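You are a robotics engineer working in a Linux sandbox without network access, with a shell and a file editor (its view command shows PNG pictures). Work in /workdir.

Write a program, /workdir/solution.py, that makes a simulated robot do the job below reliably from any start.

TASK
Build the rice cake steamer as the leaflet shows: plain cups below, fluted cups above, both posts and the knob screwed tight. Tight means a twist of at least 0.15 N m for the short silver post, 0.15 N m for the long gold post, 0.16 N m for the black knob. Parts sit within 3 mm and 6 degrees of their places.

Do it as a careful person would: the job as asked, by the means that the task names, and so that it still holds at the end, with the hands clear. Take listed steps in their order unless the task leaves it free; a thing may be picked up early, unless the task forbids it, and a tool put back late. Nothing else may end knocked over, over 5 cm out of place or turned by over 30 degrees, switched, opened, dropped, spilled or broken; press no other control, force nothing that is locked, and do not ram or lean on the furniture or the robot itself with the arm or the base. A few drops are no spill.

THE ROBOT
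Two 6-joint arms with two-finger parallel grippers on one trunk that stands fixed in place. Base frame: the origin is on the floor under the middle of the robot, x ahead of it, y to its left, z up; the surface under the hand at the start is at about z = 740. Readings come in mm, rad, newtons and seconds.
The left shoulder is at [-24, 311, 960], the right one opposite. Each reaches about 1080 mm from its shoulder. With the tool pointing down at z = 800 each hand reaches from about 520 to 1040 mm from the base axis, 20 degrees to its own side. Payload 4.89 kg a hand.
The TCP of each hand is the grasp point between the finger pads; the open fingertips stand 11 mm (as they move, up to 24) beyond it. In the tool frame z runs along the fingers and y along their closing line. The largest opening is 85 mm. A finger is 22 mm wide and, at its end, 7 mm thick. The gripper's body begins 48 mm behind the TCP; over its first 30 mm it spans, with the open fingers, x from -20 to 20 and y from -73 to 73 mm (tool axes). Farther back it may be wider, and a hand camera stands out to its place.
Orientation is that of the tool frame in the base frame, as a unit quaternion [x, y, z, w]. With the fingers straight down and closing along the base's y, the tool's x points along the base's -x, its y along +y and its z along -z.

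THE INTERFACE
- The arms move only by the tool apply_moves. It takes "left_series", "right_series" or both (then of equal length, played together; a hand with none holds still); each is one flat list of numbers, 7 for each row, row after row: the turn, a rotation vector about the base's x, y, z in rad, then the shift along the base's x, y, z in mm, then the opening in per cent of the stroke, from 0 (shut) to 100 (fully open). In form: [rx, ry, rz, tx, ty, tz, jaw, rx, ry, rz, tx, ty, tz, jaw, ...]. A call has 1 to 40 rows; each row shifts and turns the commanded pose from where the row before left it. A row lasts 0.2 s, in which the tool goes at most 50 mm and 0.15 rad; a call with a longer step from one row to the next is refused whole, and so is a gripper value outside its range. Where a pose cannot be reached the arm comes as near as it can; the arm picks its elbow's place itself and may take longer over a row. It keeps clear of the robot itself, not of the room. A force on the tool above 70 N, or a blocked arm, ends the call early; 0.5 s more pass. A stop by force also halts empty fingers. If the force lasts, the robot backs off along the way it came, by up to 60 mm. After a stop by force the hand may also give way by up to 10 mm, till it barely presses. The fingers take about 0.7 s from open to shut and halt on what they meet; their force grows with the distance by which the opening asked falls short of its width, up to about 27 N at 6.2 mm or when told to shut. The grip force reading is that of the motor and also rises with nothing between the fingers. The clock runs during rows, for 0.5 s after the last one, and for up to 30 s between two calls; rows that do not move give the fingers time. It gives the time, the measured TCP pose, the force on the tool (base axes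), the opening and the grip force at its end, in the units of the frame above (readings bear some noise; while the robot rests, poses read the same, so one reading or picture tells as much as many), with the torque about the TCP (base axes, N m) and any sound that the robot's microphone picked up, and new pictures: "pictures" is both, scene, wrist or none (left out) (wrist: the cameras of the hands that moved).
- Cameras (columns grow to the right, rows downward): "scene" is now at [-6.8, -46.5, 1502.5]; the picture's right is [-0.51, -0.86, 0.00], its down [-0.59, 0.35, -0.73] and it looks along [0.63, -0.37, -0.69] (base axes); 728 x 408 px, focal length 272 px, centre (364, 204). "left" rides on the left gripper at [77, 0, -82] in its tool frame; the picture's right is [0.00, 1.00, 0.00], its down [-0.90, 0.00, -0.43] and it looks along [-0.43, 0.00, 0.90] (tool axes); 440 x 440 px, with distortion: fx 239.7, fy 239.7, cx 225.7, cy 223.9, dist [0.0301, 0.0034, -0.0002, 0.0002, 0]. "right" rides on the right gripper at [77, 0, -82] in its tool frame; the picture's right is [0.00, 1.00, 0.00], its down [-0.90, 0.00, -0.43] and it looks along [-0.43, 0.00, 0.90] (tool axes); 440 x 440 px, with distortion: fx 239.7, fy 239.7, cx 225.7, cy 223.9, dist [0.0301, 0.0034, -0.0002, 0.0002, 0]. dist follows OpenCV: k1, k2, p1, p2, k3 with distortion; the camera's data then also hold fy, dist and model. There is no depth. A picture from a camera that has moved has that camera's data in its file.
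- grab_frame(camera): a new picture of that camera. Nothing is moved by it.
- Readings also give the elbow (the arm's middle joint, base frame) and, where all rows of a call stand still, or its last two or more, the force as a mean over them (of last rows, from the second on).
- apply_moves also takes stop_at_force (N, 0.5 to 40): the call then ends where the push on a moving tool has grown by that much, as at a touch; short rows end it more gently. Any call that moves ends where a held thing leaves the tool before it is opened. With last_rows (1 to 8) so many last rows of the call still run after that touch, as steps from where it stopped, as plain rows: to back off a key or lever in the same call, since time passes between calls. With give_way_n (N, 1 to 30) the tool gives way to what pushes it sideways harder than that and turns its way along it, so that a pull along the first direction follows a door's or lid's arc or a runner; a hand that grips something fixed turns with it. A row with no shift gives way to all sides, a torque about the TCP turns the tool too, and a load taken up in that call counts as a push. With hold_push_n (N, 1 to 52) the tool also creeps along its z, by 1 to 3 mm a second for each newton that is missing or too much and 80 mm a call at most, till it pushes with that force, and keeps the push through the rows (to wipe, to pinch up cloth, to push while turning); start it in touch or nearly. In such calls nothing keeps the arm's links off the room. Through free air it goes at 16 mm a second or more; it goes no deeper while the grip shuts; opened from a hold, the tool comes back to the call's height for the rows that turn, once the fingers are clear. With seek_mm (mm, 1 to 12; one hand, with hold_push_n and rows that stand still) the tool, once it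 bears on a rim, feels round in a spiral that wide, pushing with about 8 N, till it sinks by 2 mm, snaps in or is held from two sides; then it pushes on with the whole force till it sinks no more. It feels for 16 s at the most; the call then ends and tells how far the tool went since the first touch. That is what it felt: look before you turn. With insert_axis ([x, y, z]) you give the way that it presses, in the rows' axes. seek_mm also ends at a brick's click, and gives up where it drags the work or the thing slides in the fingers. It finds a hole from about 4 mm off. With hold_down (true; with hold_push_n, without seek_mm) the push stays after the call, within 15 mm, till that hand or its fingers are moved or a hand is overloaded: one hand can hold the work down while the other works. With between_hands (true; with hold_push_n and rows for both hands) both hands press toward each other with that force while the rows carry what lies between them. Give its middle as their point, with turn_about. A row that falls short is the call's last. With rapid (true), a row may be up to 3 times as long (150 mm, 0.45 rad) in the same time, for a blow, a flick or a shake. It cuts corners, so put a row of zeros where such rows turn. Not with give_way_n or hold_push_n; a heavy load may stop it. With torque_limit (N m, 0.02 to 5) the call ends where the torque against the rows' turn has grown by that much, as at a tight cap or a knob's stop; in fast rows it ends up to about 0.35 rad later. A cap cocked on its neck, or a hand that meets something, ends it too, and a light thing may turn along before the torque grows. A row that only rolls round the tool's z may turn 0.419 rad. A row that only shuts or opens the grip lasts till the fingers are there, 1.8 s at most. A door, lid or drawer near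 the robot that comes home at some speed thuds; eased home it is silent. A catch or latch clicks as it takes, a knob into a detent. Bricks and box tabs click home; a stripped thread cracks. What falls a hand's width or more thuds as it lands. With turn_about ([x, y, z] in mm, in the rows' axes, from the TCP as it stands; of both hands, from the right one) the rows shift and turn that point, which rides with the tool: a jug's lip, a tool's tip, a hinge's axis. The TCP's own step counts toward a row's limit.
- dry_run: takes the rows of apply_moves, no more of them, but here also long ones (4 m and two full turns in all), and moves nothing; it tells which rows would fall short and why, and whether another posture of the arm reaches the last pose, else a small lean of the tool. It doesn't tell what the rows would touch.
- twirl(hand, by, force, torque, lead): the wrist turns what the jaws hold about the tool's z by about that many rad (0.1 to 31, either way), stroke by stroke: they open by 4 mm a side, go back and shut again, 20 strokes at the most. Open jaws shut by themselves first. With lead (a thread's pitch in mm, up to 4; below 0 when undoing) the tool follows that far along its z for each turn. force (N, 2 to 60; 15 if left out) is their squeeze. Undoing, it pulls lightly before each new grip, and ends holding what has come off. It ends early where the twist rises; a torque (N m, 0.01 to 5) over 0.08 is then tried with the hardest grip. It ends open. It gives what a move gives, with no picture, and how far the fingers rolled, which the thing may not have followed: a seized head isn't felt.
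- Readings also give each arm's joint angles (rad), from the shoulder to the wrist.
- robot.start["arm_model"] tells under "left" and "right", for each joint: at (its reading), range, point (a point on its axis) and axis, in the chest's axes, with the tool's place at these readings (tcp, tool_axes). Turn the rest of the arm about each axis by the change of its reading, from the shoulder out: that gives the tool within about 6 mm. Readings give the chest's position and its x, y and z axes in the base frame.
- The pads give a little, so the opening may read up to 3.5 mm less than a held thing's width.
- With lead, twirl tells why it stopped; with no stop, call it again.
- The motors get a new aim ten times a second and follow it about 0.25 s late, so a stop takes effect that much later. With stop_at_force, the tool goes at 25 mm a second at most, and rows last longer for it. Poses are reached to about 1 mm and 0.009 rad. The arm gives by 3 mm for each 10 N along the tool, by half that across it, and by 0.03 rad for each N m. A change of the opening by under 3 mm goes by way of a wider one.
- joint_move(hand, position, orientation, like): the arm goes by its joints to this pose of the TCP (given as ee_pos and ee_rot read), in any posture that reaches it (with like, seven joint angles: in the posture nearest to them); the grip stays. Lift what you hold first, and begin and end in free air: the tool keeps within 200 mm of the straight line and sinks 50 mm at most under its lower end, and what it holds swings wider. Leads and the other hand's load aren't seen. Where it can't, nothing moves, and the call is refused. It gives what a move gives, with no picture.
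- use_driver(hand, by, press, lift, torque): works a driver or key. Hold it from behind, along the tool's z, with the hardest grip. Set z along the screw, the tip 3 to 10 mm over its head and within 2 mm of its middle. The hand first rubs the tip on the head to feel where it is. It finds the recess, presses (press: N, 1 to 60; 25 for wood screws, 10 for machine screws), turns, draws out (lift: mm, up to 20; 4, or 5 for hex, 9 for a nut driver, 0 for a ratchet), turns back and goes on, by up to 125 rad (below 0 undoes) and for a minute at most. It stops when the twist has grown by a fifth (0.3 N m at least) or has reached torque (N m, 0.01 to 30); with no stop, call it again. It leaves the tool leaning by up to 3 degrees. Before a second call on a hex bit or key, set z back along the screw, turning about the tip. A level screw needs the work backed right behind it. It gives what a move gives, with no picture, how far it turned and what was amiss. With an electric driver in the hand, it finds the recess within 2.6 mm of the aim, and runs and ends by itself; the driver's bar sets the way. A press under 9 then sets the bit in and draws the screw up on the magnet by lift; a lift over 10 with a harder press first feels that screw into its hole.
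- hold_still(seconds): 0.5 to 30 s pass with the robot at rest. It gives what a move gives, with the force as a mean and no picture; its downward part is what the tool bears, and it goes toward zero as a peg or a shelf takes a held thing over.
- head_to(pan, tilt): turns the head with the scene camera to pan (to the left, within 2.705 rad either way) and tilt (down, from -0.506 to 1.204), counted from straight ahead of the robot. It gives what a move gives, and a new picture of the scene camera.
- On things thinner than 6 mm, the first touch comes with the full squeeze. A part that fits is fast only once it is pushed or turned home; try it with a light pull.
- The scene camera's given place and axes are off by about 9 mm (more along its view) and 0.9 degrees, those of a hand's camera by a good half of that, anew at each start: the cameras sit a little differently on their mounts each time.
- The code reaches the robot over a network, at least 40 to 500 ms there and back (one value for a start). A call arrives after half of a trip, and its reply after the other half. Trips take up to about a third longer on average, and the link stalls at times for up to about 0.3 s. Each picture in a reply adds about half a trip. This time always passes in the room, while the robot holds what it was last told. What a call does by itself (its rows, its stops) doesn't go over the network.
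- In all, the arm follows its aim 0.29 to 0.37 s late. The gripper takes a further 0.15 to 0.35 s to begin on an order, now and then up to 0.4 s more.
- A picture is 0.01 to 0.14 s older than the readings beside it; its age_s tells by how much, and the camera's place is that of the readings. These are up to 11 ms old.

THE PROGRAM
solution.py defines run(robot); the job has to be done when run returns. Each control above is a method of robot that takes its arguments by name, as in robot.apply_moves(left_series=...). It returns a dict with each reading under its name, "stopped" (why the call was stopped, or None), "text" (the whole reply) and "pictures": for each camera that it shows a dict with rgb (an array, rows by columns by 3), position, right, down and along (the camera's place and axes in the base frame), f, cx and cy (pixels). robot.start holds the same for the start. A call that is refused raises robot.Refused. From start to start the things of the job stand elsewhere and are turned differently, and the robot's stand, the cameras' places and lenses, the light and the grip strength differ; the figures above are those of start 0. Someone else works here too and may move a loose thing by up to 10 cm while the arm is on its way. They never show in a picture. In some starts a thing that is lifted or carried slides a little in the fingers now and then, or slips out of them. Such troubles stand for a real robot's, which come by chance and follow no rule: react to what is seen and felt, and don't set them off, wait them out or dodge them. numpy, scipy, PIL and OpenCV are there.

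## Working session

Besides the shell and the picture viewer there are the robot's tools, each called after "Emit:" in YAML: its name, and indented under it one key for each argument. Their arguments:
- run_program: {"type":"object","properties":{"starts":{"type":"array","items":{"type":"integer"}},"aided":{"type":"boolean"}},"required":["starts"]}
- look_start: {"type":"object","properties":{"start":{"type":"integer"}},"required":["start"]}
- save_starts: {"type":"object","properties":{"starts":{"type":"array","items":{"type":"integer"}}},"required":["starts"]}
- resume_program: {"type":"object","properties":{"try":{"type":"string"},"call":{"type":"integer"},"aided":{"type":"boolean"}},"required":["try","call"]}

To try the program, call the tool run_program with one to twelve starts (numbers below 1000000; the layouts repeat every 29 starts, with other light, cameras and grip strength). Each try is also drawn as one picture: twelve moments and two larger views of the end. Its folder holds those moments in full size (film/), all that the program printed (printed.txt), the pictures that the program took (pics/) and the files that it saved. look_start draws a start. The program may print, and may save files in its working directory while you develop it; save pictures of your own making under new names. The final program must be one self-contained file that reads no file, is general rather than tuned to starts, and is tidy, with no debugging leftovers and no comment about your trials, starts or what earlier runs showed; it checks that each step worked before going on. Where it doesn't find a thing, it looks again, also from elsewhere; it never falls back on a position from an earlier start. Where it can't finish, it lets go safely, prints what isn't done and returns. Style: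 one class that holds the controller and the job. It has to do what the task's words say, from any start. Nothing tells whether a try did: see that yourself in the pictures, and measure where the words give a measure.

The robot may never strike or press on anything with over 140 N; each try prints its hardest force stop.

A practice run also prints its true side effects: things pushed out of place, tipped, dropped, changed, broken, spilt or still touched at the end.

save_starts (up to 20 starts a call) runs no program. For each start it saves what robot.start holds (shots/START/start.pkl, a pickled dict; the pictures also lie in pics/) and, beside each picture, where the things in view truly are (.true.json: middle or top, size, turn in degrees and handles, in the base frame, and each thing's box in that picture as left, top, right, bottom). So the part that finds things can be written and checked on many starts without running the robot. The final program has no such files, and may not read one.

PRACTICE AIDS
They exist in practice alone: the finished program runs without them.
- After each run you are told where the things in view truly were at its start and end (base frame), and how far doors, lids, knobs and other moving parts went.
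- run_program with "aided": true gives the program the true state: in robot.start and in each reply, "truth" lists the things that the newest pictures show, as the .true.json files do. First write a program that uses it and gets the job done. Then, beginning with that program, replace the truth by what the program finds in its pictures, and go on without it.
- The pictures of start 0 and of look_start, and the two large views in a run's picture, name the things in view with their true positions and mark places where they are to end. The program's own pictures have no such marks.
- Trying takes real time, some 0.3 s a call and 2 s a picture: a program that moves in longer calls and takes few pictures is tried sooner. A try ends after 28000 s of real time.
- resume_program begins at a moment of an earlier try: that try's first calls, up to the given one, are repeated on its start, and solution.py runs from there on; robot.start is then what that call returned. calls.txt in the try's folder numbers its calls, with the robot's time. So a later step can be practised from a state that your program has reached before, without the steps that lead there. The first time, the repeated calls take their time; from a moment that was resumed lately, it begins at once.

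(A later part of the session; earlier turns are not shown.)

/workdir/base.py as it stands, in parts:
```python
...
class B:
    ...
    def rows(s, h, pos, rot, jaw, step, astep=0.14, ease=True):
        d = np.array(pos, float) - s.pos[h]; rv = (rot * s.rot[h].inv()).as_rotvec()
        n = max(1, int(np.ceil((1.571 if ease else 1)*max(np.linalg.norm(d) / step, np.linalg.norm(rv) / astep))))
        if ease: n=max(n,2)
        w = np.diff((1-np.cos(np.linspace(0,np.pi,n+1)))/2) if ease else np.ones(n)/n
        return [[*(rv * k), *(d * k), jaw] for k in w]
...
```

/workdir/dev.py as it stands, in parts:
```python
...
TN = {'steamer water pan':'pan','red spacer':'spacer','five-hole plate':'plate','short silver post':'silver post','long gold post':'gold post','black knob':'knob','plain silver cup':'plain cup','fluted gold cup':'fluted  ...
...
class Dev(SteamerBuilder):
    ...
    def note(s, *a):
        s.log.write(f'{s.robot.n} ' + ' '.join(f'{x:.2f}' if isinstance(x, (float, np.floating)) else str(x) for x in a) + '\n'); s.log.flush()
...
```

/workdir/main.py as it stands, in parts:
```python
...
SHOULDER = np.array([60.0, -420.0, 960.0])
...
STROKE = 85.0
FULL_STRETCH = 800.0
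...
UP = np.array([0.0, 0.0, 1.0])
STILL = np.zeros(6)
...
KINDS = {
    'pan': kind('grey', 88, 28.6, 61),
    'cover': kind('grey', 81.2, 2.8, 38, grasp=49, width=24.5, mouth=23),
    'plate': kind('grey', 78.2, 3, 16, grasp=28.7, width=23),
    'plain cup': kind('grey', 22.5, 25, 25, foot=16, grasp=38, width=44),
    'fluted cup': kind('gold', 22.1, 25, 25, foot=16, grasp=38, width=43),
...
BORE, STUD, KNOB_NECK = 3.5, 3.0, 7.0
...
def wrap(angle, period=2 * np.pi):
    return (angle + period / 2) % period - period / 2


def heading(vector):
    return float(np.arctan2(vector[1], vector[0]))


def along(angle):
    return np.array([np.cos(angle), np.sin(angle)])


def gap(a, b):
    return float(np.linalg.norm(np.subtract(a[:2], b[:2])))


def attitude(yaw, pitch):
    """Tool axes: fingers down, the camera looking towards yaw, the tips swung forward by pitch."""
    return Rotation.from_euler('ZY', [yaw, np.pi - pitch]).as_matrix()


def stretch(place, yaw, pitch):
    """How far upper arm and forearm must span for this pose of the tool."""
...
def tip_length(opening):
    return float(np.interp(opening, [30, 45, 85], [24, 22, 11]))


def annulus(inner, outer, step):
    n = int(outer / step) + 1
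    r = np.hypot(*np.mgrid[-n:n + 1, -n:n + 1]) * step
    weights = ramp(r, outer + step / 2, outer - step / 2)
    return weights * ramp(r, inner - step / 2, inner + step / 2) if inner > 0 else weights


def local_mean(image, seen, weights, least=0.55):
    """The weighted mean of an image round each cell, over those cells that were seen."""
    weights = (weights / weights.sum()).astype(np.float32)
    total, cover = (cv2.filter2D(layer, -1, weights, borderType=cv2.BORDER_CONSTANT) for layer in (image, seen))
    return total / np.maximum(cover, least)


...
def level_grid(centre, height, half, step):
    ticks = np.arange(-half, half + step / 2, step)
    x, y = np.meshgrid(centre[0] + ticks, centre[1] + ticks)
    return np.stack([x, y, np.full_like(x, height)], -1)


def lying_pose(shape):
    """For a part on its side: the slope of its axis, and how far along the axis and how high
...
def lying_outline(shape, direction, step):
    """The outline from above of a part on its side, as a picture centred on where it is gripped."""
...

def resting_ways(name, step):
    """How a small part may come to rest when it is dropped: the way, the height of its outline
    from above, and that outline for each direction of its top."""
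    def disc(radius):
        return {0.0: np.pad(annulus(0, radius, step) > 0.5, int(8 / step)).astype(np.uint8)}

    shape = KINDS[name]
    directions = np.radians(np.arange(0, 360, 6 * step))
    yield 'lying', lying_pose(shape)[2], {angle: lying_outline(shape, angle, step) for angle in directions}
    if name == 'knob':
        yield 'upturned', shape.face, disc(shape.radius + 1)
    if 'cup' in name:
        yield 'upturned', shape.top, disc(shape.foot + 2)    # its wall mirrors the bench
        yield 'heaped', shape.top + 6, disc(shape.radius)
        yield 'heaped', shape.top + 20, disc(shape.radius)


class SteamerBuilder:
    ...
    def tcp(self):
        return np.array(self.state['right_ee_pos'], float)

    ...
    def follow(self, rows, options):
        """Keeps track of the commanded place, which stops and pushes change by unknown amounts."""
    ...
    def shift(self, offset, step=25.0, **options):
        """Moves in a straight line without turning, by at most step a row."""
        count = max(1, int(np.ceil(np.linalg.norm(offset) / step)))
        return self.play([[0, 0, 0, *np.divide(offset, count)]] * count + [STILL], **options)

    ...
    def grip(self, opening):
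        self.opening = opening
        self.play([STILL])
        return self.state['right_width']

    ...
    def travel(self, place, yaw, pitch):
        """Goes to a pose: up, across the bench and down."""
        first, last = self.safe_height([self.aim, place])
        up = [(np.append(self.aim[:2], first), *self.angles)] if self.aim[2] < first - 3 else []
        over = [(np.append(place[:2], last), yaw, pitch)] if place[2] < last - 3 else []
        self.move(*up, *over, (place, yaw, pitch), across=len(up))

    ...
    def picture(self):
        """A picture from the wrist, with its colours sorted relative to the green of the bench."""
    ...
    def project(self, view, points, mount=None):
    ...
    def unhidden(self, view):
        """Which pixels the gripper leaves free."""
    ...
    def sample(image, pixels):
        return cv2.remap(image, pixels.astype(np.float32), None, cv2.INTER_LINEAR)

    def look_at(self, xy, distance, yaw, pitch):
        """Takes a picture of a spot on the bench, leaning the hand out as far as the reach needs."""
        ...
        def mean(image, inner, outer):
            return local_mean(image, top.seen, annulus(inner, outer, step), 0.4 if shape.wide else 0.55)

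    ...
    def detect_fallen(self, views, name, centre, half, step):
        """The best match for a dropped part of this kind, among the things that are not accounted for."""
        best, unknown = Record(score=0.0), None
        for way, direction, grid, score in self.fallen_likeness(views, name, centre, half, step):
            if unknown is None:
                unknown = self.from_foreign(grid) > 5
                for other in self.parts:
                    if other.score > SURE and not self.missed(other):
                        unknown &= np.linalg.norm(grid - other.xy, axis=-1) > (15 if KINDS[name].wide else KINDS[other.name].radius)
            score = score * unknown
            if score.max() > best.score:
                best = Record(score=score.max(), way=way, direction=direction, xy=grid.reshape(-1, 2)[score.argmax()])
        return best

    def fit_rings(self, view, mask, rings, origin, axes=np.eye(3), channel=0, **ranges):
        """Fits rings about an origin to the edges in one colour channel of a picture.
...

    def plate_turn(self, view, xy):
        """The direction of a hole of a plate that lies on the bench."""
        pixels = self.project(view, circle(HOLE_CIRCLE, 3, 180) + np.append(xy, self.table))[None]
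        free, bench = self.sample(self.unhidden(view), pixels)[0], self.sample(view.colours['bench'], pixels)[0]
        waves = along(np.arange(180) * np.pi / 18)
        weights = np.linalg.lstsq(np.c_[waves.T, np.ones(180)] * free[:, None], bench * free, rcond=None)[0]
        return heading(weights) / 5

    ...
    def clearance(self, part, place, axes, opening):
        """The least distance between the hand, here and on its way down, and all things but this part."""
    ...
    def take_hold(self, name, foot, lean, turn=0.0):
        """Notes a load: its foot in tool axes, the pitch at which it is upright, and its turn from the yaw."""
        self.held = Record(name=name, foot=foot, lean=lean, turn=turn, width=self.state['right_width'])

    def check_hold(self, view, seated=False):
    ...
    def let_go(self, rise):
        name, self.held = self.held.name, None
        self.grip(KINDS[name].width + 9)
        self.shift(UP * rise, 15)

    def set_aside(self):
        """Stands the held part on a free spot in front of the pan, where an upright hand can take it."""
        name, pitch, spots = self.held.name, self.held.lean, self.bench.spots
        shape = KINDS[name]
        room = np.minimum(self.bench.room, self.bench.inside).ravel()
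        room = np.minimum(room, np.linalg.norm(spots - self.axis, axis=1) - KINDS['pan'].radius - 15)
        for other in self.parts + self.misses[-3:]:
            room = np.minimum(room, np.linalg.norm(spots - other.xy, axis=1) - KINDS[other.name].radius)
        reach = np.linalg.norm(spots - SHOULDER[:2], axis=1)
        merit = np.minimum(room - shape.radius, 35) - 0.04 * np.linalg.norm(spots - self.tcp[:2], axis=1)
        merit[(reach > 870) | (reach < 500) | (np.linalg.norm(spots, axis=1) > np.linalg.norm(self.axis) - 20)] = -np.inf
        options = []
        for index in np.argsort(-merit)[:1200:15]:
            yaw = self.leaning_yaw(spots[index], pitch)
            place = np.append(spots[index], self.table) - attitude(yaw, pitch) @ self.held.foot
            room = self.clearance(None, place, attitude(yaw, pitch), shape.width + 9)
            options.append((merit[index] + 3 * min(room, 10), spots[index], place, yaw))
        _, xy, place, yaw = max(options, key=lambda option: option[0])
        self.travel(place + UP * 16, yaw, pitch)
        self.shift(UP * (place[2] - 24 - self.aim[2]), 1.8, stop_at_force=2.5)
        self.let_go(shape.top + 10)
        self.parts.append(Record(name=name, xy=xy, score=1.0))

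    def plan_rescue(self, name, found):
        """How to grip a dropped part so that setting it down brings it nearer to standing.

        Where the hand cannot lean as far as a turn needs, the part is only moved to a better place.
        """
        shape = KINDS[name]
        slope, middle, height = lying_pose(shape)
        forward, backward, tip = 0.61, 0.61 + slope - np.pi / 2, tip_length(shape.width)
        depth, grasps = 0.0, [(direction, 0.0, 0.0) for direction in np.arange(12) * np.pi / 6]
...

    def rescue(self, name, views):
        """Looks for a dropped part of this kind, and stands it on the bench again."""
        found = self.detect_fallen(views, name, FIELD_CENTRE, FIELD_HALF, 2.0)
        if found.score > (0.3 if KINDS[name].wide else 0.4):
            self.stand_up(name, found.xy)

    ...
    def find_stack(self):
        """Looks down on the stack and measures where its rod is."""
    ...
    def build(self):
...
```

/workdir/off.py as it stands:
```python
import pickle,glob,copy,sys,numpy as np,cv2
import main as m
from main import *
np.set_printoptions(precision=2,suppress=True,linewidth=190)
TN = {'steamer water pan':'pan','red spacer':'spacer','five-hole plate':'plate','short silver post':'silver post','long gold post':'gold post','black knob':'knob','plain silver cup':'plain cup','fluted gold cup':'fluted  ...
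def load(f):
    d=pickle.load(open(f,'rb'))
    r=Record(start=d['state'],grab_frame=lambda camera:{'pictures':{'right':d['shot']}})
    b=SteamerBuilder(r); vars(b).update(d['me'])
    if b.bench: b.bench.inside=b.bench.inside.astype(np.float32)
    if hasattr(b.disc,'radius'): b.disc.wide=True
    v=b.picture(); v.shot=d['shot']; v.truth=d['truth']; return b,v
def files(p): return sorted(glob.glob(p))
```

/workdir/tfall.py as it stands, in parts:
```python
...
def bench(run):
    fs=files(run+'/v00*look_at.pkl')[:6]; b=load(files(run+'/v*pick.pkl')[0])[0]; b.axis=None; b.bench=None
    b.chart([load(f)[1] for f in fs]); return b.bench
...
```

```bash
cd /workdir; sed -n '/^  #322 /,/^  #350 /p' runs/021_start5/log.txt | cut -c1-170 | grep -v "fit measure"; ls runs/021_start5/v03[2-4]*; for d in 021_start9; do sed -n '/cover/p' runs/$d/log.txt | cut -c1-150 | head -30; done
```

```text
  #322 t=617.4 shift<pick rows=3  p=[682.5, -362.0, 790.1] F=[0.8, 0.4, -0.7] Tz=0.0 w=44.8 g=30.7 q7=0.428 
  #323 t=620.8 move<travel rows=14  p=[817.3, -498.1, 996.8] F=[-0.4, 0.2, 0.6] Tz=-0.01 w=0.0 g=24.9 q7=0.264 ['heard: thud', 'stopped in row 14 (right hand): the held t
323 WITHDRAW
  #325 t=622.0 shift<withdraw rows=2  p=[816.9, -498.3, 996.2] F=[0.2, -0.5, 0.0] Tz=0.01 w=0.0 g=25.2 q7=0.264 
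  #326 t=624.1 move<travel rows=7  p=[869.7, -503.8, 1009.0] F=[-0.2, -0.2, 0.9] Tz=-0.03 w=85.2 g=0.1 q7=-0.159 
  #328 t=626.8 move<travel rows=7  p=[826.4, -506.4, 994.6] F=[0.8, -1.2, -0.5] Tz=0.02 w=85.2 g=0.0 q7=0.258 
329 fit find_stack 1.00 d 0.09 grow 0.33 err [-0.1  0.8]
329 holes -0.10 -0.12
329 fit inspect 0.51 d 1.03 grow 0.00
329 fit inspect 0.61 d 1.20 grow 0.00
329 fit inspect 0.56 d 1.44 grow 0.00
329 fit inspect 0.60 d 1.39 grow 0.00
329 fit inspect 0.57 d 1.42 grow 0.00
329 fit inspect 0.64 d 1.21 grow 0.00
329 fit inspect 0.60 d 1.14 grow 0.00
329 fit inspect 0.72 d 1.04 grow 0.00
329 fit inspect 0.97 d 0.22 grow 0.00
329 fit inspect 0.43 d 2.64 grow 0.00
  #330 t=630.8 move<travel rows=11  p=[758.2, -363.8, 856.3] F=[-0.2, -0.2, 0.0] Tz=-0.02 w=59.0 g=0.1 q7=0.836 
331 measure fluted cup [ 759.3 -364.1] err [0.4 0.4]
  #332 t=633.0 move<pick rows=4  p=[757.7, -365.3, 795.4] F=[-0.9, -0.7, -0.3] Tz=0.01 w=59.0 g=0.1 q7=0.833 
  #333 t=634.9 shift<pick rows=6 {'stop_at_force': 5} p=[757.9, -363.4, 778.0] F=[-1.2, -0.2, -0.3] Tz=0.01 w=59.0 g=0.0 q7=0.836 
334 measure fluted cup [ 758.4 -363.6] err [-0.   0.4]
  #335 t=637.3 grip<pick rows=1  p=[757.9, -363.4, 778.3] F=[0.2, 0.0, -0.4] Tz=-0.01 w=44.6 g=30.7 q7=0.836 
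  #336 t=638.6 shift<pick rows=3  p=[758.8, -363.9, 789.7] F=[0.4, 0.3, -0.3] Tz=-0.02 w=44.6 g=31.0 q7=0.836 
  #337 t=642.0 move<travel rows=13  p=[827.4, -503.7, 996.3] F=[0.0, 0.2, 1.1] Tz=-0.02 w=44.6 g=31.0 q7=0.269 
338 fit check_hold 0.77 d 1.54 grow 0.00 fluted cup tilt 1.28 true 0.02
338 fit find_stack 1.00 d 0.20 grow 0.25 err [-0.2  0.9]
338 holes 0.04 -0.17
  #339 t=644.8 move<hold_over rows=8  p=[829.0, -510.6, 868.8] F=[0.1, -0.3, 0.0] Tz=-0.01 w=44.6 g=30.7 q7=0.33 
  #340 t=645.9 shift<hold_over rows=2  p=[830.4, -511.5, 869.0] F=[1.3, 0.2, 0.3] Tz=0.02 w=44.6 g=30.6 q7=0.33 
  #341 t=648.8 shift<lower rows=11 {'stop_at_force': 3} p=[830.7, -512.8, 849.9] F=[0.4, 1.0, 0.7] Tz=0.01 w=44.6 g=31.0 q7=0.328 ["stopped in row 11 (right hand): the fo
341 lower fluted cup -0.90
  #342 t=650.1 grip<let_go rows=1  p=[830.7, -512.8, 849.9] F=[0.3, -0.5, -0.1] Tz=0.01 w=52.1 g=0.1 q7=0.328 
  #343 t=651.4 shift<let_go rows=3  p=[830.5, -511.4, 874.9] F=[0.0, -0.4, 0.4] Tz=-0.04 w=52.1 g=0.0 q7=0.33 
  #344 t=653.4 move<travel rows=6  p=[826.4, -505.8, 995.1] F=[0.4, 0.2, -0.8] Tz=0.01 w=52.1 g=0.0 q7=0.258 
345 fit find_stack 1.00 d 0.21 grow 0.34 err [-0.1  0.7]
345 holes 0.03 -0.20
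345 fit inspect 0.54 d 2.61 grow 0.00
345 fit inspect 0.65 d 1.19 grow 0.00
345 fit inspect 0.53 d 1.17 grow 0.00
345 fit inspect 0.53 d 1.18 grow 0.00
345 fit inspect 0.53 d 2.41 grow 0.00
345 fit inspect 0.57 d 1.43 grow 0.00
345 fit inspect 0.60 d 1.72 grow 0.00
345 fit inspect 0.68 d 1.00 grow 0.00
345 fit inspect 0.58 d 1.29 grow 0.00
345 fit inspect 0.67 d 0.91 grow 0.00
  #346 t=658.3 move<travel rows=15  p=[590.4, -650.5, 856.4] F=[0.1, 1.1, 0.1] Tz=-0.01 w=84.8 g=0.0 q7=-0.099 
347 measure cover [ 596. -652.] err [0.1 0.1]
  #348 t=660.9 move<pick rows=3  p=[593.4, -652.6, 807.3] F=[-0.1, 0.4, 0.1] Tz=0.01 w=40.5 g=0.1 q7=-0.096 
  #349 t=662.8 shift<pick rows=6 {'stop_at_force': 5} p=[595.1, -652.1, 789.9] F=[-0.6, -0.3, -1.0] Tz=0.02 w=40.5 g=0.0 q7=-0.094 
350 measure cover [ 595.1 -652.9] err [ 0.3 -0.2]
  #351 t=664.3 grip<pick rows=1  p=[594.9, -652.2, 790.0] F=[0.3, -0.3, -0.4] Tz=0.0 w=25.7 g=30.9 q7=-0.094 
  #352 t=665.7 shift<pick rows=3  p=[594.3, -651.8, 801.6] F=[0.3, -0.3, -1.5] Tz=0.05 w=25.7 g=31.0 q7=-0.094 
  #353 t=669.6 move<travel rows=16  p=[789.0, -483.9, 1019.7] F=[-1.0, 0.1, -1.1] Tz=0.0 w=25.7 g=30.4 q7=0.295 
354 fit check_hold 0.90 d 0.35 grow 0.00 cover tilt 0.52 true 0.29
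354 fit find_stack 0.77 d 0.39 grow 0.00 err [0.3 0.6]
  #355 t=672.2 move<hold_over rows=7  p=[787.5, -482.6, 941.5] F=[0.2, -0.7, -0.7] Tz=-0.02 w=25.7 g=30.8 q7=0.281 
  #356 t=676.4 shift<lower rows=20 {'stop_at_force': 3} p=[788.7, -481.6, 909.9] F=[0.9, 0.0, 0.9] Tz=0.0 w=25.7 g=31.0 q7=0.283 ["stopped in row 18 (right hand): the for
356 lower cover -0.10
  #357 t=678.2 grip<let_go rows=1  p=[788.7, -481.6, 909.9] F=[0.5, -0.3, -0.6] Tz=0.0 w=33.6 g=0.1 q7=0.283 
  #358 t=679.7 shift<let_go rows=4  p=[787.6, -481.2, 944.3] F=[0.1, 0.3, -0.6] Tz=0.0 w=33.6 g=0.2 q7=0.283 
  #359 t=683.6 move<travel rows=15  p=[820.4, -255.1, 859.6] F=[-0.7, 0.3, -0.2] Tz=0.01 w=46.6 g=0.0 q7=0.585 
360 measure knob [ 821.3 -252.1] err [-0.4 -0.1]
  #361 t=685.6 move<pick rows=4  p=[820.1, -253.3, 793.8] F=[-0.9, 0.4, -0.9] Tz=0.03 w=46.6 g=0.0 q7=0.592 
  #362 t=687.9 shift<pick rows=8 {'stop_at_force': 5} p=[820.2, -252.8, 767.6] F=[0.0, -0.1, -0.7] Tz=0.01 w=46.6 g=0.1 q7=0.592 
363 measure knob [ 820.6 -253.1] err [-1.2 -0.1]
  #364 t=690.0 grip<pick rows=1  p=[820.2, -252.8, 767.6] F=[0.4, 0.3, 0.4] Tz=-0.03 w=31.7 g=31.1 q7=0.592 
  #365 t=691.4 shift<pick rows=3  p=[819.6, -252.5, 779.2] F=[-0.1, 0.4, -1.2] Tz=0.01 w=31.7 g=31.1 q7=0.592 
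  #366 t=695.5 move<travel rows=16  p=[825.9, -504.8, 1032.2] F=[-0.3, -0.7, 0.2] Tz=0.0 w=31.7 g=30.5 q7=0.264 
367 fit find_stack 1.00 d 0.60 grow 0.26 err [0.4 0.5]
  #368 t=697.6 move<hold_over rows=6  p=[790.1, -482.5, 943.7] F=[0.8, -0.8, -0.3] Tz=0.01 w=31.7 g=31.1 q7=0.279 
  #369 t=699.4 shift<lower rows=11 {'stop_at_force': 3} p=[789.3, -482.4, 936.5] F=[0.5, 0.3, -0.5] Tz=0.0 w=31.7 g=30.9 q7=0.279 ["stopped in row 6 (right hand): the for
369 lower knob 4.90
  #370 t=701.1 put_on_rod<persist rows=5 {'hold_push_n': 6} p=[788.7, -481.7, 931.4] F=[-0.9, -0.3, 5.7] Tz=0.04 w=31.7 g=30.2 q7=0.281 
  #371 t=703.6 roll<roll rows=9 {'hold_push_n': 5, 'torque_limit': 0.14} p=[789.9, -482.5, 931.1] F=[1.8, -1.0, 4.9] Tz=0.04 w=31.7 g=30.9 q7=2.843 
  #372 t=705.4 grip<regrip rows=1  p=[789.9, -482.5, 931.1] F=[0.0, 0.2, 0.4] Tz=-0.01 w=41.8 g=0.0 q7=2.843 
  #373 t=708.9 roll<roll rows=14  p=[788.6, -481.7, 930.9] F=[-0.1, -0.7, -0.2] Tz=0.03 w=41.8 g=0.1 q7=-2.655 
  #374 t=710.9 grip<regrip rows=1  p=[788.7, -481.6, 930.8] F=[-0.2, -0.3, 0.2] Tz=0.01 w=30.3 g=31.0 q7=-2.655 
  #375 t=715.4 roll<roll rows=19 {'hold_push_n': 5, 'torque_limit': 0.14} p=[788.4, -480.9, 929.9] F=[-3.8, 1.4, 6.2] Tz=0.02 w=30.3 g=31.0 q7=2.854 
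  #376 t=717.2 grip<regrip rows=1  p=[788.3, -480.9, 929.9] F=[0.3, 0.4, 0.5] Tz=0.03 w=40.8 g=0.0 q7=2.855 
  #377 t=720.7 roll<roll rows=14  p=[788.6, -480.8, 930.1] F=[1.0, -0.2, -0.1] Tz=0.03 w=40.8 g=0.2 q7=-2.646 
  #378 t=722.1 grip<regrip rows=1  p=[788.7, -480.8, 930.2] F=[0.7, 0.9, 1.1] Tz=0.0 w=31.6 g=30.4 q7=-2.646 
  #379 t=726.6 roll<roll rows=19 {'hold_push_n': 5, 'torque_limit': 0.14} p=[788.3, -481.4, 929.3] F=[-0.4, 0.1, 4.4] Tz=0.02 w=31.3 g=30.8 q7=2.85 
  #380 t=728.4 grip<regrip rows=1  p=[788.3, -481.3, 929.3] F=[-0.8, 0.5, 0.0] Tz=0.02 w=41.2 g=0.2 q7=2.852 
  #381 t=731.9 roll<roll rows=14  p=[787.8, -481.5, 929.4] F=[0.7, -0.4, -1.2] Tz=0.02 w=41.2 g=0.0 q7=-2.646 
  #382 t=733.4 grip<regrip rows=1  p=[788.0, -481.4, 929.6] F=[0.7, 0.9, 1.0] Tz=0.04 w=32.1 g=30.9 q7=-2.646 
  #383 t=737.9 roll<roll rows=19 {'hold_push_n': 5, 'torque_limit': 0.14} p=[787.7, -481.6, 928.8] F=[-0.5, -0.1, 3.8] Tz=0.02 w=32.1 g=30.7 q7=2.843 
  #384 t=739.9 grip<regrip rows=1  p=[787.7, -481.6, 928.8] F=[0.1, -1.3, -1.1] Tz=-0.04 w=40.9 g=0.0 q7=2.843 
  #385 t=743.4 roll<roll rows=14  p=[787.9, -481.9, 927.8] F=[0.8, -0.2, 0.6] Tz=0.0 w=40.9 g=0.1 q7=-2.653 
  #386 t=744.9 grip<regrip rows=1  p=[788.0, -481.8, 927.9] F=[1.0, 0.6, 0.4] Tz=-0.01 w=31.5 g=30.5 q7=-2.653 
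  #387 t=749.5 roll<roll rows=19 {'hold_push_n': 5, 'torque_limit': 0.14} p=[788.1, -481.8, 926.9] F=[-1.2, 0.6, 6.0] Tz=0.03 w=31.5 g=31.1 q7=2.852 
  #388 t=751.9 grip<regrip rows=1  p=[788.1, -481.8, 926.9] F=[-0.4, 0.1, -0.3] Tz=0.02 w=41.3 g=0.1 q7=2.854 
  #389 t=755.5 roll<roll rows=14  p=[787.5, -481.6, 927.8] F=[0.0, 0.0, 0.5] Tz=0.04 w=41.3 g=0.1 q7=-2.649 
  #390 t=757.0 grip<regrip rows=1  p=[787.3, -482.0, 928.1] F=[0.2, 0.4, 1.2] Tz=0.03 w=30.6 g=31.0 q7=-2.651 
  #391 t=761.5 roll<roll rows=19 {'hold_push_n': 5, 'torque_limit': 0.14} p=[787.6, -481.9, 927.3] F=[-0.6, 0.4, 4.9] Tz=0.05 w=30.6 g=30.8 q7=2.848 
  #392 t=763.3 grip<regrip rows=1  p=[787.6, -481.9, 927.3] F=[0.4, 0.0, 0.0] Tz=-0.03 w=40.6 g=0.1 q7=2.85 
  #393 t=766.8 roll<roll rows=14  p=[787.4, -482.8, 926.7] F=[0.3, -0.7, 1.0] Tz=0.0 w=40.6 g=0.1 q7=-2.648 
  #394 t=768.1 grip<regrip rows=1  p=[787.8, -482.8, 926.9] F=[0.8, 1.3, 0.5] Tz=0.01 w=30.9 g=31.1 q7=-2.648 
  #395 t=772.6 roll<roll rows=19 {'hold_push_n': 5, 'torque_limit': 0.14} p=[787.8, -482.5, 925.9] F=[-0.3, 0.0, 4.3] Tz=0.04 w=30.9 g=31.1 q7=2.848 
  #396 t=774.4 grip<regrip rows=1  p=[787.7, -482.5, 925.9] F=[-0.8, -0.3, 0.6] Tz=-0.01 w=41.2 g=0.0 q7=2.848 
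  #397 t=777.9 roll<roll rows=14  p=[786.6, -482.7, 926.3] F=[-1.0, -0.4, -0.4] Tz=0.02 w=41.2 g=0.1 q7=-2.648 
  #398 t=779.2 grip<regrip rows=1  p=[786.8, -482.5, 926.6] F=[0.4, -0.1, 0.3] Tz=-0.03 w=32.1 g=30.9 q7=-2.641 
  #399 t=781.2 roll<roll rows=6 {'hold_push_n': 5, 'torque_limit': 0.14} p=[787.5, -482.7, 926.2] F=[-0.8, -1.2, 5.6] Tz=0.03 w=32.1 g=30.9 q7=-0.913 
  #400 t=782.1 roll<roll rows=1 {'hold_push_n': 9.0, 'hold_down': True} p=[787.6, -482.8, 926.2] F=[-0.7, -0.1, 8.0] Tz=0.05 w=32.1 g=30.5 q7=-0.792 
  #401 t=783.1 roll<roll rows=1 {'hold_push_n': 9.0, 'hold_down': True} p=[787.6, -482.8, 926.2] F=[-1.7, -0.3, 9.6] Tz=0.09 w=32.1 g=30.6 q7=-0.677 
  #402 t=784.0 roll<roll rows=1 {'hold_push_n': 9.0, 'hold_down': True} p=[787.6, -482.8, 926.2] F=[-0.8, -0.1, 7.1] Tz=0.05 w=32.1 g=30.7 q7=-0.625 
  #403 t=784.9 roll<roll rows=1 {'hold_push_n': 9.0, 'hold_down': True} p=[787.6, -482.9, 926.2] F=[-1.2, -0.1, 7.3] Tz=0.08 w=32.1 g=30.3 q7=-0.508 
  #404 t=785.9 roll<roll rows=1 {'hold_push_n': 9.0, 'hold_down': True} p=[787.6, -482.9, 926.2] F=[-1.0, -0.6, 8.9] Tz=0.08 w=32.1 g=31.0 q7=-0.456 
  #405 t=786.8 roll<roll rows=1 {'hold_push_n': 9.0, 'hold_down': True} p=[787.5, -482.9, 926.2] F=[0.5, -2.0, 8.8] Tz=0.11 w=32.1 g=30.6 q7=-0.408 
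  #406 t=787.7 roll<roll rows=1 {'hold_push_n': 9.0, 'hold_down': True} p=[787.5, -482.9, 926.2] F=[0.5, -1.4, 9.4] Tz=0.1 w=32.1 g=31.0 q7=-0.356 
  #407 t=788.6 roll<roll rows=1 {'hold_push_n': 9.0, 'hold_down': True} p=[787.5, -482.9, 926.1] F=[1.4, -3.0, 9.9] Tz=0.13 w=32.1 g=31.1 q7=-0.311 
  #408 t=789.5 roll<roll rows=1 {'hold_push_n': 9.25, 'hold_down': True} p=[787.5, -482.9, 926.1] F=[-0.7, -2.5, 10.3] Tz=0.14 w=32.1 g=30.6 q7=-0.262 
  #409 t=790.5 roll<roll rows=1 {'hold_push_n': 9.5, 'hold_down': True} p=[787.5, -482.9, 926.1] F=[1.6, -1.7, 9.3] Tz=0.14 w=32.1 g=30.9 q7=-0.208 
  #410 t=791.4 roll<roll rows=1 {'hold_push_n': 9.75, 'hold_down': True} p=[787.6, -483.0, 926.1] F=[-0.9, -0.8, 9.5] Tz=0.16 w=32.1 g=29.9 q7=-0.161 
  #411 t=792.3 roll<roll rows=1 {'hold_push_n': 10.0, 'hold_down': True} p=[787.5, -482.9, 926.1] F=[1.1, -0.9, 8.5] Tz=0.17 w=32.1 g=30.8 q7=-0.11 
  #412 t=793.4 roll<roll rows=1 {'hold_push_n': 10.25, 'hold_down': True} p=[787.5, -482.9, 926.1] F=[0.0, -2.3, 12.0] Tz=0.29 w=32.1 g=30.7 q7=-0.061 
412 TIGHT knob 38.15 z -0.54 [5, 9, 5, 8, 8, 11, 10, 13, 14, 14, 16, 17, 29]
  #413 t=794.5 grip<let_go rows=1  p=[787.4, -482.6, 920.1] F=[0.1, -0.4, -1.1] Tz=-0.02 w=39.9 g=0.1 q7=-0.058 
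  #414 t=796.0 shift<let_go rows=4  p=[786.4, -481.8, 951.5] F=[-0.2, 0.4, -0.4] Tz=-0.01 w=39.9 g=0.1 q7=-0.058 
414 WITHDRAW
  #416 t=797.4 shift<withdraw rows=3  p=[786.2, -481.8, 965.7] F=[-0.3, -1.2, 0.4] Tz=-0.04 w=39.9 g=0.0 q7=-0.058 
  #417 t=799.0 shift<build rows=4  p=[785.3, -483.8, 1025.8] F=[-0.2, -0.1, 0.4] Tz=0.0 w=85.2 g=0.1 q7=-0.059 
  #418 t=800.7 move<travel rows=5  p=[824.9, -506.7, 1032.8] F=[-0.3, -0.6, -0.2] Tz=0.01 w=85.2 g=0.2 q7=0.262 
419 fit find_stack 1.00 d 2.35 grow 0.21 err [0.2 1.4]
runs/021_start5/v0320_pick.pkl
runs/021_start5/v0324_withdraw.pkl
runs/021_start5/v0327_look_at.pkl
runs/021_start5/v0329_find_stack.pkl
runs/021_start5/v0331_pick.pkl
runs/021_start5/v0334_pick.pkl
runs/021_start5/v0338_find_stack.pkl
runs/021_start5/v0345_find_stack.pkl
runs/021_start5/v0347_pick.pkl
23 chart [('plate', 890, -374, 0.95), ('cover', 606, -646, 0.95), ('pan', 750, -502, 0.94), ('plate', 818, -180, 0.93), ('silver post', 656, -362, 0.9
208 chart [('cover', 608, -646, 0.95), ('plate', 798, -264, 0.92), ('fluted cup', 622, -298, 0.95), ('fluted cup', 538, -538, 0.94), ('fluted cup', 61
350 measure cover [ 608. -646.] err [0.2 0.4]
353 measure cover [ 607.2 -646.6] err [0.6 0.3]
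357 fit check_hold 0.85 d 0.86 grow 0.00 cover tilt 1.59 true 0.39
359 fit check_hold 0.90 d 0.30 grow 0.00 cover tilt 0.50 true 0.30
361 fit check_hold 0.92 d 0.37 grow 0.00 cover tilt 0.44 true 0.22
363 lower cover 28.51
371 ASIDE cover 0.00
377 measure cover [ 560. -624.] err [-0.3  0.1]
380 measure cover [ 559.7 -623.9] err [-0.2  0.1]
384 fit check_hold 0.87 d 1.06 grow 0.00 cover tilt 0.96 true 0.10
386 lower cover 28.60
394 ASIDE cover -0.00
400 measure cover [ 558. -628.] err [0.2 0.2]
403 measure cover [ 557.2 -628.8] err [0.5 0.2]
407 fit check_hold 0.86 d 0.76 grow 0.00 cover tilt 1.66 true 0.53
410 lower cover 28.00
418 ASIDE cover 0.01
424 measure cover [ 816. -292.] err [-0.3  0.2]
427 measure cover [ 816.7 -291.8] err [0.2 0.3]
434 lower cover 28.00
```

```bash
cd /workdir; cp main.py main_v3.py; python3 - <<'E'
s=open('main.py').read()
def rep(a,b,n=1):
    global s
    assert s.count(a)==n,(a,s.count(a)); s=s.replace(a,b)
rep('''def resting_ways(name, step):''','''def between_pads(shape, direction, yaw, ahead):
    """What upright fingers meet of a lying part, some way ahead of its middle: where, and how wide."""
    outline = lying_outline(shape, direction - yaw, 1.0)
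    n = len(outline) // 2
    across = np.flatnonzero(outline[:, n + ahead - 11:n + ahead + 12].any(1)) - n
    return ahead * along(yaw) + across.mean() * along(yaw + np.pi / 2), len(across) - 1


def resting_ways(name, step):''')
rep('''    def plate_turn(self, view, xy):''','''    def find_bore(self, view, shape, origin):
        """Where the dark bore of a wide part shows, if the part rests roughly at origin."""
        grid = level_grid(origin, origin[2] + shape.top, 30, 0.5)
        light = self.sample(view.rgb.mean(2), self.project(view, grid)) + 10
        inside, around = (local_mean(light, np.ones_like(light), annulus(*radii, 0.5)) for radii in ((0, BORE), (5, 9)))
        near = np.linalg.norm(grid[..., :2] - origin[:2], axis=-1) < 20
        return grid[near][(inside / around)[near].argmin(), :2]

    def plate_turn(self, view, xy):''')
rep('''        self.held = Record(name=name, foot=foot, lean=lean, turn=turn, width=self.state['right_width'])''',
'''        self.held = Record(name=name, foot=foot, lean=lean, turn=turn,
                           width=min(self.state['right_width'], KINDS[name].width))''')
rep('''        name, self.held = self.held.name, None
        self.grip(KINDS[name].width + 9)
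''','''        least, self.held = KINDS[self.held.name].width, None
        self.grip(min(max(self.state['right_width'], least) + 9, STROKE))
''')
rep('''        for other in self.parts + self.misses[-3:]:
            room = np.minimum(room, np.linalg.norm(spots - other.xy, axis=1) - KINDS[other.name].radius)
        reach = np.linalg.norm(spots - SHOULDER[:2], axis=1)
        merit = np.minimum(room - shape.radius, 35) - 0.04 * np.linalg.norm(spots - self.tcp[:2], axis=1)
''','''        for other in self.parts:
            room = np.minimum(room, np.linalg.norm(spots - other.xy, axis=1) - KINDS[other.name].radius)
        merit = np.interp(room - shape.radius, [-100, 0, 35], [-600, 0, 35])
        merit -= 0.04 * np.linalg.norm(spots - self.tcp[:2], axis=1)
        for miss in self.misses[-3:]:    # something that was not recognised may lie there
            merit -= np.maximum(0, shape.radius + 50 - np.linalg.norm(spots - miss.xy, axis=1))
        reach = np.linalg.norm(spots - SHOULDER[:2], axis=1)
''')
rep('''attitude(yaw, pitch), shape.width + 9)
            options''','''attitude(yaw, pitch), self.state['right_width'] + 9)
            options''')
a=s.index('    def plan_rescue'); b=s.index('    def rescue(self')
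s=s[:a]+'''    def plan_rescue(self, name, found, failed):
        """How to grip a dropped part so that setting it down brings it nearer to standing.

        Where the hand cannot lean as far as a turn needs, the part is only moved to a better place.
        The yaws at which a grip has failed are shunned.
        """
        shape = KINDS[name]
        slope, middle, height = lying_pose(shape)
        forward, backward = 0.61, 0.61 + slope - np.pi / 2
        directions = found.direction + np.radians(np.arange(0, 360, 180 if shape.wide else 15))
        depth, grasps = 0.0, [(direction, 0.0, 0.0, 0) for direction in directions]
        if found.way == 'lying':
            depth = min(10.0, height - 7.5)
            grasps += [(direction, 0.0, 0.0, ahead) for direction in directions for ahead in (-6, 6)]
            grasps += [(found.direction + np.pi, forward, backward, 0), (found.direction, backward, forward, 0)]
        elif found.way == 'upturned':
            height = shape.top - shape.face + 3
            grasps += [(direction, forward, backward, 0) for direction in directions]
        else:
            height = shape.grasp - tip_length(shape.width) if shape.wide else shape.top + 2
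        neutral, plans = heading(found.xy - SHOULDER[:2]) - 0.2, []
        for direction, pitch, lean, ahead in grasps:
            yaw = neutral + wrap(direction - neutral)
            offset, width = 0.0, shape.width
            if found.way == 'lying' and not pitch:
                offset, width = between_pads(shape, found.direction, yaw, ahead)
            contact, axes = np.append(found.xy + offset, self.table + height), attitude(yaw, pitch)
            place = contact - axes[:, 2] * (tip_length(width) - depth)
            place[2] += max(0.0, 1.5 + 11 * abs(np.sin(pitch)) + depth * np.cos(pitch) - height)
            wrist = place - 242 * axes[:, 2]
            if abs(yaw - neutral) > 2.8 or stretch(place + 60 * UP, yaw, pitch) > FULL_STRETCH or pitch and gap(wrist, SHOULDER) < 310:
                continue
            if found.way == 'heaped':
                foot = place - UP * (shape.grasp + 8)
            elif not pitch:
                foot = contact - UP * height
            elif found.way == 'upturned':
                foot = contact - axes @ attitude(yaw, lean).T @ UP * shape.radius
            else:
                foot = contact - middle * np.append(np.cos(slope) * along(found.direction), np.sin(slope))
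            opening = min(width + 17, STROKE)
            merit = min(self.clearance(None, place, axes, opening), np.linalg.norm(self.axis) + 125 - gap(wrist, [0, 0]), 8)
            merit += 5 + pitch if pitch else -0.3 * (abs(yaw - neutral) + abs(ahead)) - 0.1 * abs(width - shape.width)
            merit -= 15 * any(abs(wrap(yaw - old, np.pi)) < 0.3 for old in failed)
            plans.append(Record(place=place, yaw=yaw, pitch=pitch, lean=lean, foot=foot, width=width, opening=opening,
                                merit=merit, last=found.way == 'heaped' or found.way == 'lying' and pitch))
        return max(plans, key=lambda plan: plan.merit, default=None)

    def stand_up(self, name, xy):
        """Handles a part that lies near xy, on its side, upturned or on other things, until it stands."""
        shape, failed = KINDS[name], []
        for _ in range(5):
            self.opening = STROKE
            view = self.look_at(xy, 330 if shape.wide else 220, heading(xy - SHOULDER[:2]), -0.146)
            found = self.detect_fallen([view], name, xy, shape.radius + 55, 0.7)
            if found.score < (0.4 if shape.wide else 0.55) or len(failed) > 1:
                return
            xy = found.xy
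            self.parts = [part for part in self.parts if gap(part.xy, xy) > 20]
            if shape.wide:
                rim = self.fit_rings(view, self.unhidden(view), [(shape.radius, shape.face, 1)],
                                     np.append(xy, self.table + 15), x=6, y=6, z=18)
                if rim.support > 0.8 and rim.origin[2] < self.table + 4:
                    self.parts.append(Record(name=name, xy=xy, score=1.0))
                    return
                found.xy = self.find_bore(view, shape, rim.origin)
                found.direction = heading(found.xy - xy)    # downhill, so that the fingers close across the slope
            self.misses.append(Record(name=name, xy=xy))
            plan = self.plan_rescue(name, found, failed)
            if plan is None:
                return
            self.opening = plan.opening
            self.travel(plan.place + UP * 55, plan.yaw, plan.pitch)
            if self.shift(plan.place - self.aim, 3, stop_at_force=4):
                self.shift(UP * (tip_length(plan.width) - tip_length(plan.opening) + 1))
            if not min(plan.width, shape.width) - 7 < self.grip(0) < plan.width + 7:
                self.grip(plan.opening)
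                failed.append(plan.yaw)
                continue
            self.take_hold(name, self.axes.T @ (plan.foot - plan.place) * [1, 0, 1], plan.lean)
            self.shift(UP * 12, 6)
            self.set_aside()
            if plan.last:
                return
            xy, failed = self.parts.pop().xy, []

'''+s[b:]
open('main.py','w').write(s)
E
cat > theap.py <<'E'
from tfall import *
cases=[('024_start11',263,(735.7,-455.7)),('024_start2',66,(807.9,-456.7)),('024_start21',68,(829.8,-344.3)),('024_start27',68,(809,-302.1)),('024_start11',226,(863.1,-373.5)),('024_start26',69,(848.5,-170.8))]
for run,n,xy in cases:
    b,v=load(files(f'runs/{run}/v{n:04d}*')[0]); shape=KINDS['plate']; mask=b.unhidden(v); xy=np.array(xy)
    t=min([t for t in v.truth if TN.get(t['name'])=='plate'],key=lambda t:gap(t['centre'],xy))
    rim=b.fit_rings(v,mask,[(shape.radius,shape.face,1)],np.append(xy,b.table+15),x=6,y=6,z=18)
    hub=b.find_bore(v,shape,rim.origin); d=hub-xy
    print(run,n,'true',t['centre'],t['tilt'],'hub',hub,'off',np.linalg.norm(d).round(1),np.degrees(heading(d)).round(),'to pan',np.degrees(heading(b.axis-xy)).round())
for run,n,name,xy in [('024_start28',60,'spacer',(768,-398)),('024_start11',355,'gold post',(780,-504)),('023_start21',195,'plain cup',(276,-668))]:
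    b,v=load(files(f'runs/{run}/v{n:04d}*')[0]); b.bench=bench('runs/'+run); xy=np.array(xy,float)
    b.parts=[p for p in b.parts if gap(p.xy,xy)>25]
    f=b.detect_fallen([v],name,xy,KINDS[name].radius+55,0.7); failed=[]
    for k in range(2):
        t0=time.time(); p=b.plan_rescue(name,f,failed); failed.append(p.yaw)
        print(run,f.way,np.degrees(f.direction).round(),'radial',np.degrees(heading(f.xy-b.axis)).round(),gap(f.xy,b.axis),'yaw',np.degrees(p.yaw).round(),p.pitch,p.place,'w',p.width,'merit',round(p.merit,1),round(time.time()-t0,2))
E
python3 theap.py
```

```text
024_start11 263 true [741.0, -447.0, 773.0] 19 hub [ 742.84 -444.34] off 13.4 58.0 to pan -119.0
024_start2 66 true [813.0, -448.0, 773.0] 17 hub [ 815.43 -445.51] off 13.5 56.0 to pan -117.0
024_start21 68 true [831.0, -343.0, 775.0] 1 hub [ 831.33 -343.09] off 2.0 38.0 to pan -115.0
024_start27 68 true [815.0, -305.0, 767.0] 12 hub [ 815.96 -305.32] off 7.7 -25.0 to pan -102.0
024_start11 226 true [863.0, -374.0, 748.0] 0 hub [ 862.65 -373.64] off 0.5 -163.0 to pan -135.0
024_start26 69 true [848.0, -171.0, 748.0] 0 hub [ 848.01 -171.11] off 0.6 -148.0 to pan -102.0
024_start28 lying 134.0 radial 76.0 100.48308315333514 yaw 74.0 0.0 [ 769.76 -393.22  771.76] w 31 merit 4.6 0.21
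024_start28 lying 134.0 radial 76.0 100.48308315333514 yaw -76.0 0.0 [ 765.69 -392.66  771.89] w 29 merit -8.1 0.2
024_start11 lying 290.0 radial 26.0 111.28297484118161 yaw 50.0 0.0 [ 785.45 -502.04  768.48] w 49 merit 0.5 0.14
024_start11 lying 290.0 radial 26.0 111.28297484118161 yaw 20.0 0.0 [ 785.94 -519.47  762.15] w 72 merit -6.2 0.13
023_start21 lying 151.0 radial -158.0 547.5835979289277 yaw -89.0 0.0 [ 278.7  -664.8   774.72] w 41 merit 7.6 0.15
023_start21 lying 151.0 radial -158.0 547.5835979289277 yaw -119.0 0.0 [ 281.73 -665.04  775.65] w 34 merit 4.2 0.17
```

```bash
cd /workdir; cat > exp5.py <<'E'

class Exp(Dev):
    chance = {'plain cup': 0.35, 'fluted cup': 0.35, 'plate': 0.5, 'cover': 0.6, 'knob': 0.0, 'spacer': 0.4, 'silver post': 0.4, 'gold post': 0.4}
    zone = {'plain cup': (46, 90), 'fluted cup': (46, 90), 'plate': (100, 200), 'cover': (130, 220), 'knob': (100, 200), 'spacer': (95, 135), 'silver post': (95, 135), 'gold post': (95, 135)}
    fresh = False; rng = None; calm = 0
    def pick(s, part):
        r = super().pick(part)
        if s.rng is None: s.rng = np.random.default_rng(int(abs(s.axis[0]) * 100) + 11)
        s.calm -= 1
        s.fresh = r and s.calm <= 0 and s.rng.random() < s.chance[part.name]; s.limit = s.rng.uniform(*s.zone[part.name]); return r
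    def play(s, rows, **k):
        if not s.fresh or not s.held or len(rows) < 7: return super().play(rows, **k)
        path = s.aim + np.cumsum(np.array(rows)[:, 3:], 0); inside = np.flatnonzero(np.linalg.norm(path[:, :2] - s.axis, axis=1) < s.limit)
        if not len(inside): return super().play(rows, **k)
        n = max(0, inside[0] - (0 if 'cup' in s.held.name else 1)); rows = [*rows, *[STILL] * 5]
        s.fresh = False; s.calm = 3; jaw = 100 * (s.held.width + 7) / STROKE; name = s.held.name
        s.state = s.robot.apply_moves(right_series=[float(v) for i, r in enumerate(rows[:n + 5]) for v in (*r, jaw if i >= n else 0)])
        s.follow(rows[:n + 5], {}); s.robot.hold_still(seconds=1.5); s.picture()
        w = [(*map(int, t['centre']), round(t['tilt']), 'R', int(gap(t['centre'], s.axis))) for t in s.robot.truth if TN.get(t['name']) == name]
        s.note('DROPPED', name, f'row {n}/{len(rows)} at', path[n].round(), 'R', gap(path[n], s.axis), 'filled', len(s.filled), 'now', [x for x in w if x[3] > 4 or x[5] < 130])
        return super().play([STILL])
def run(robot):
    d = Exp(robot)
    try: d.build(); d.find_stack()
    except Exception: print(traceback.format_exc()[-900:])
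E
cat main.py dev.py exp5.py > solution.py
```

```text
(no output)
```

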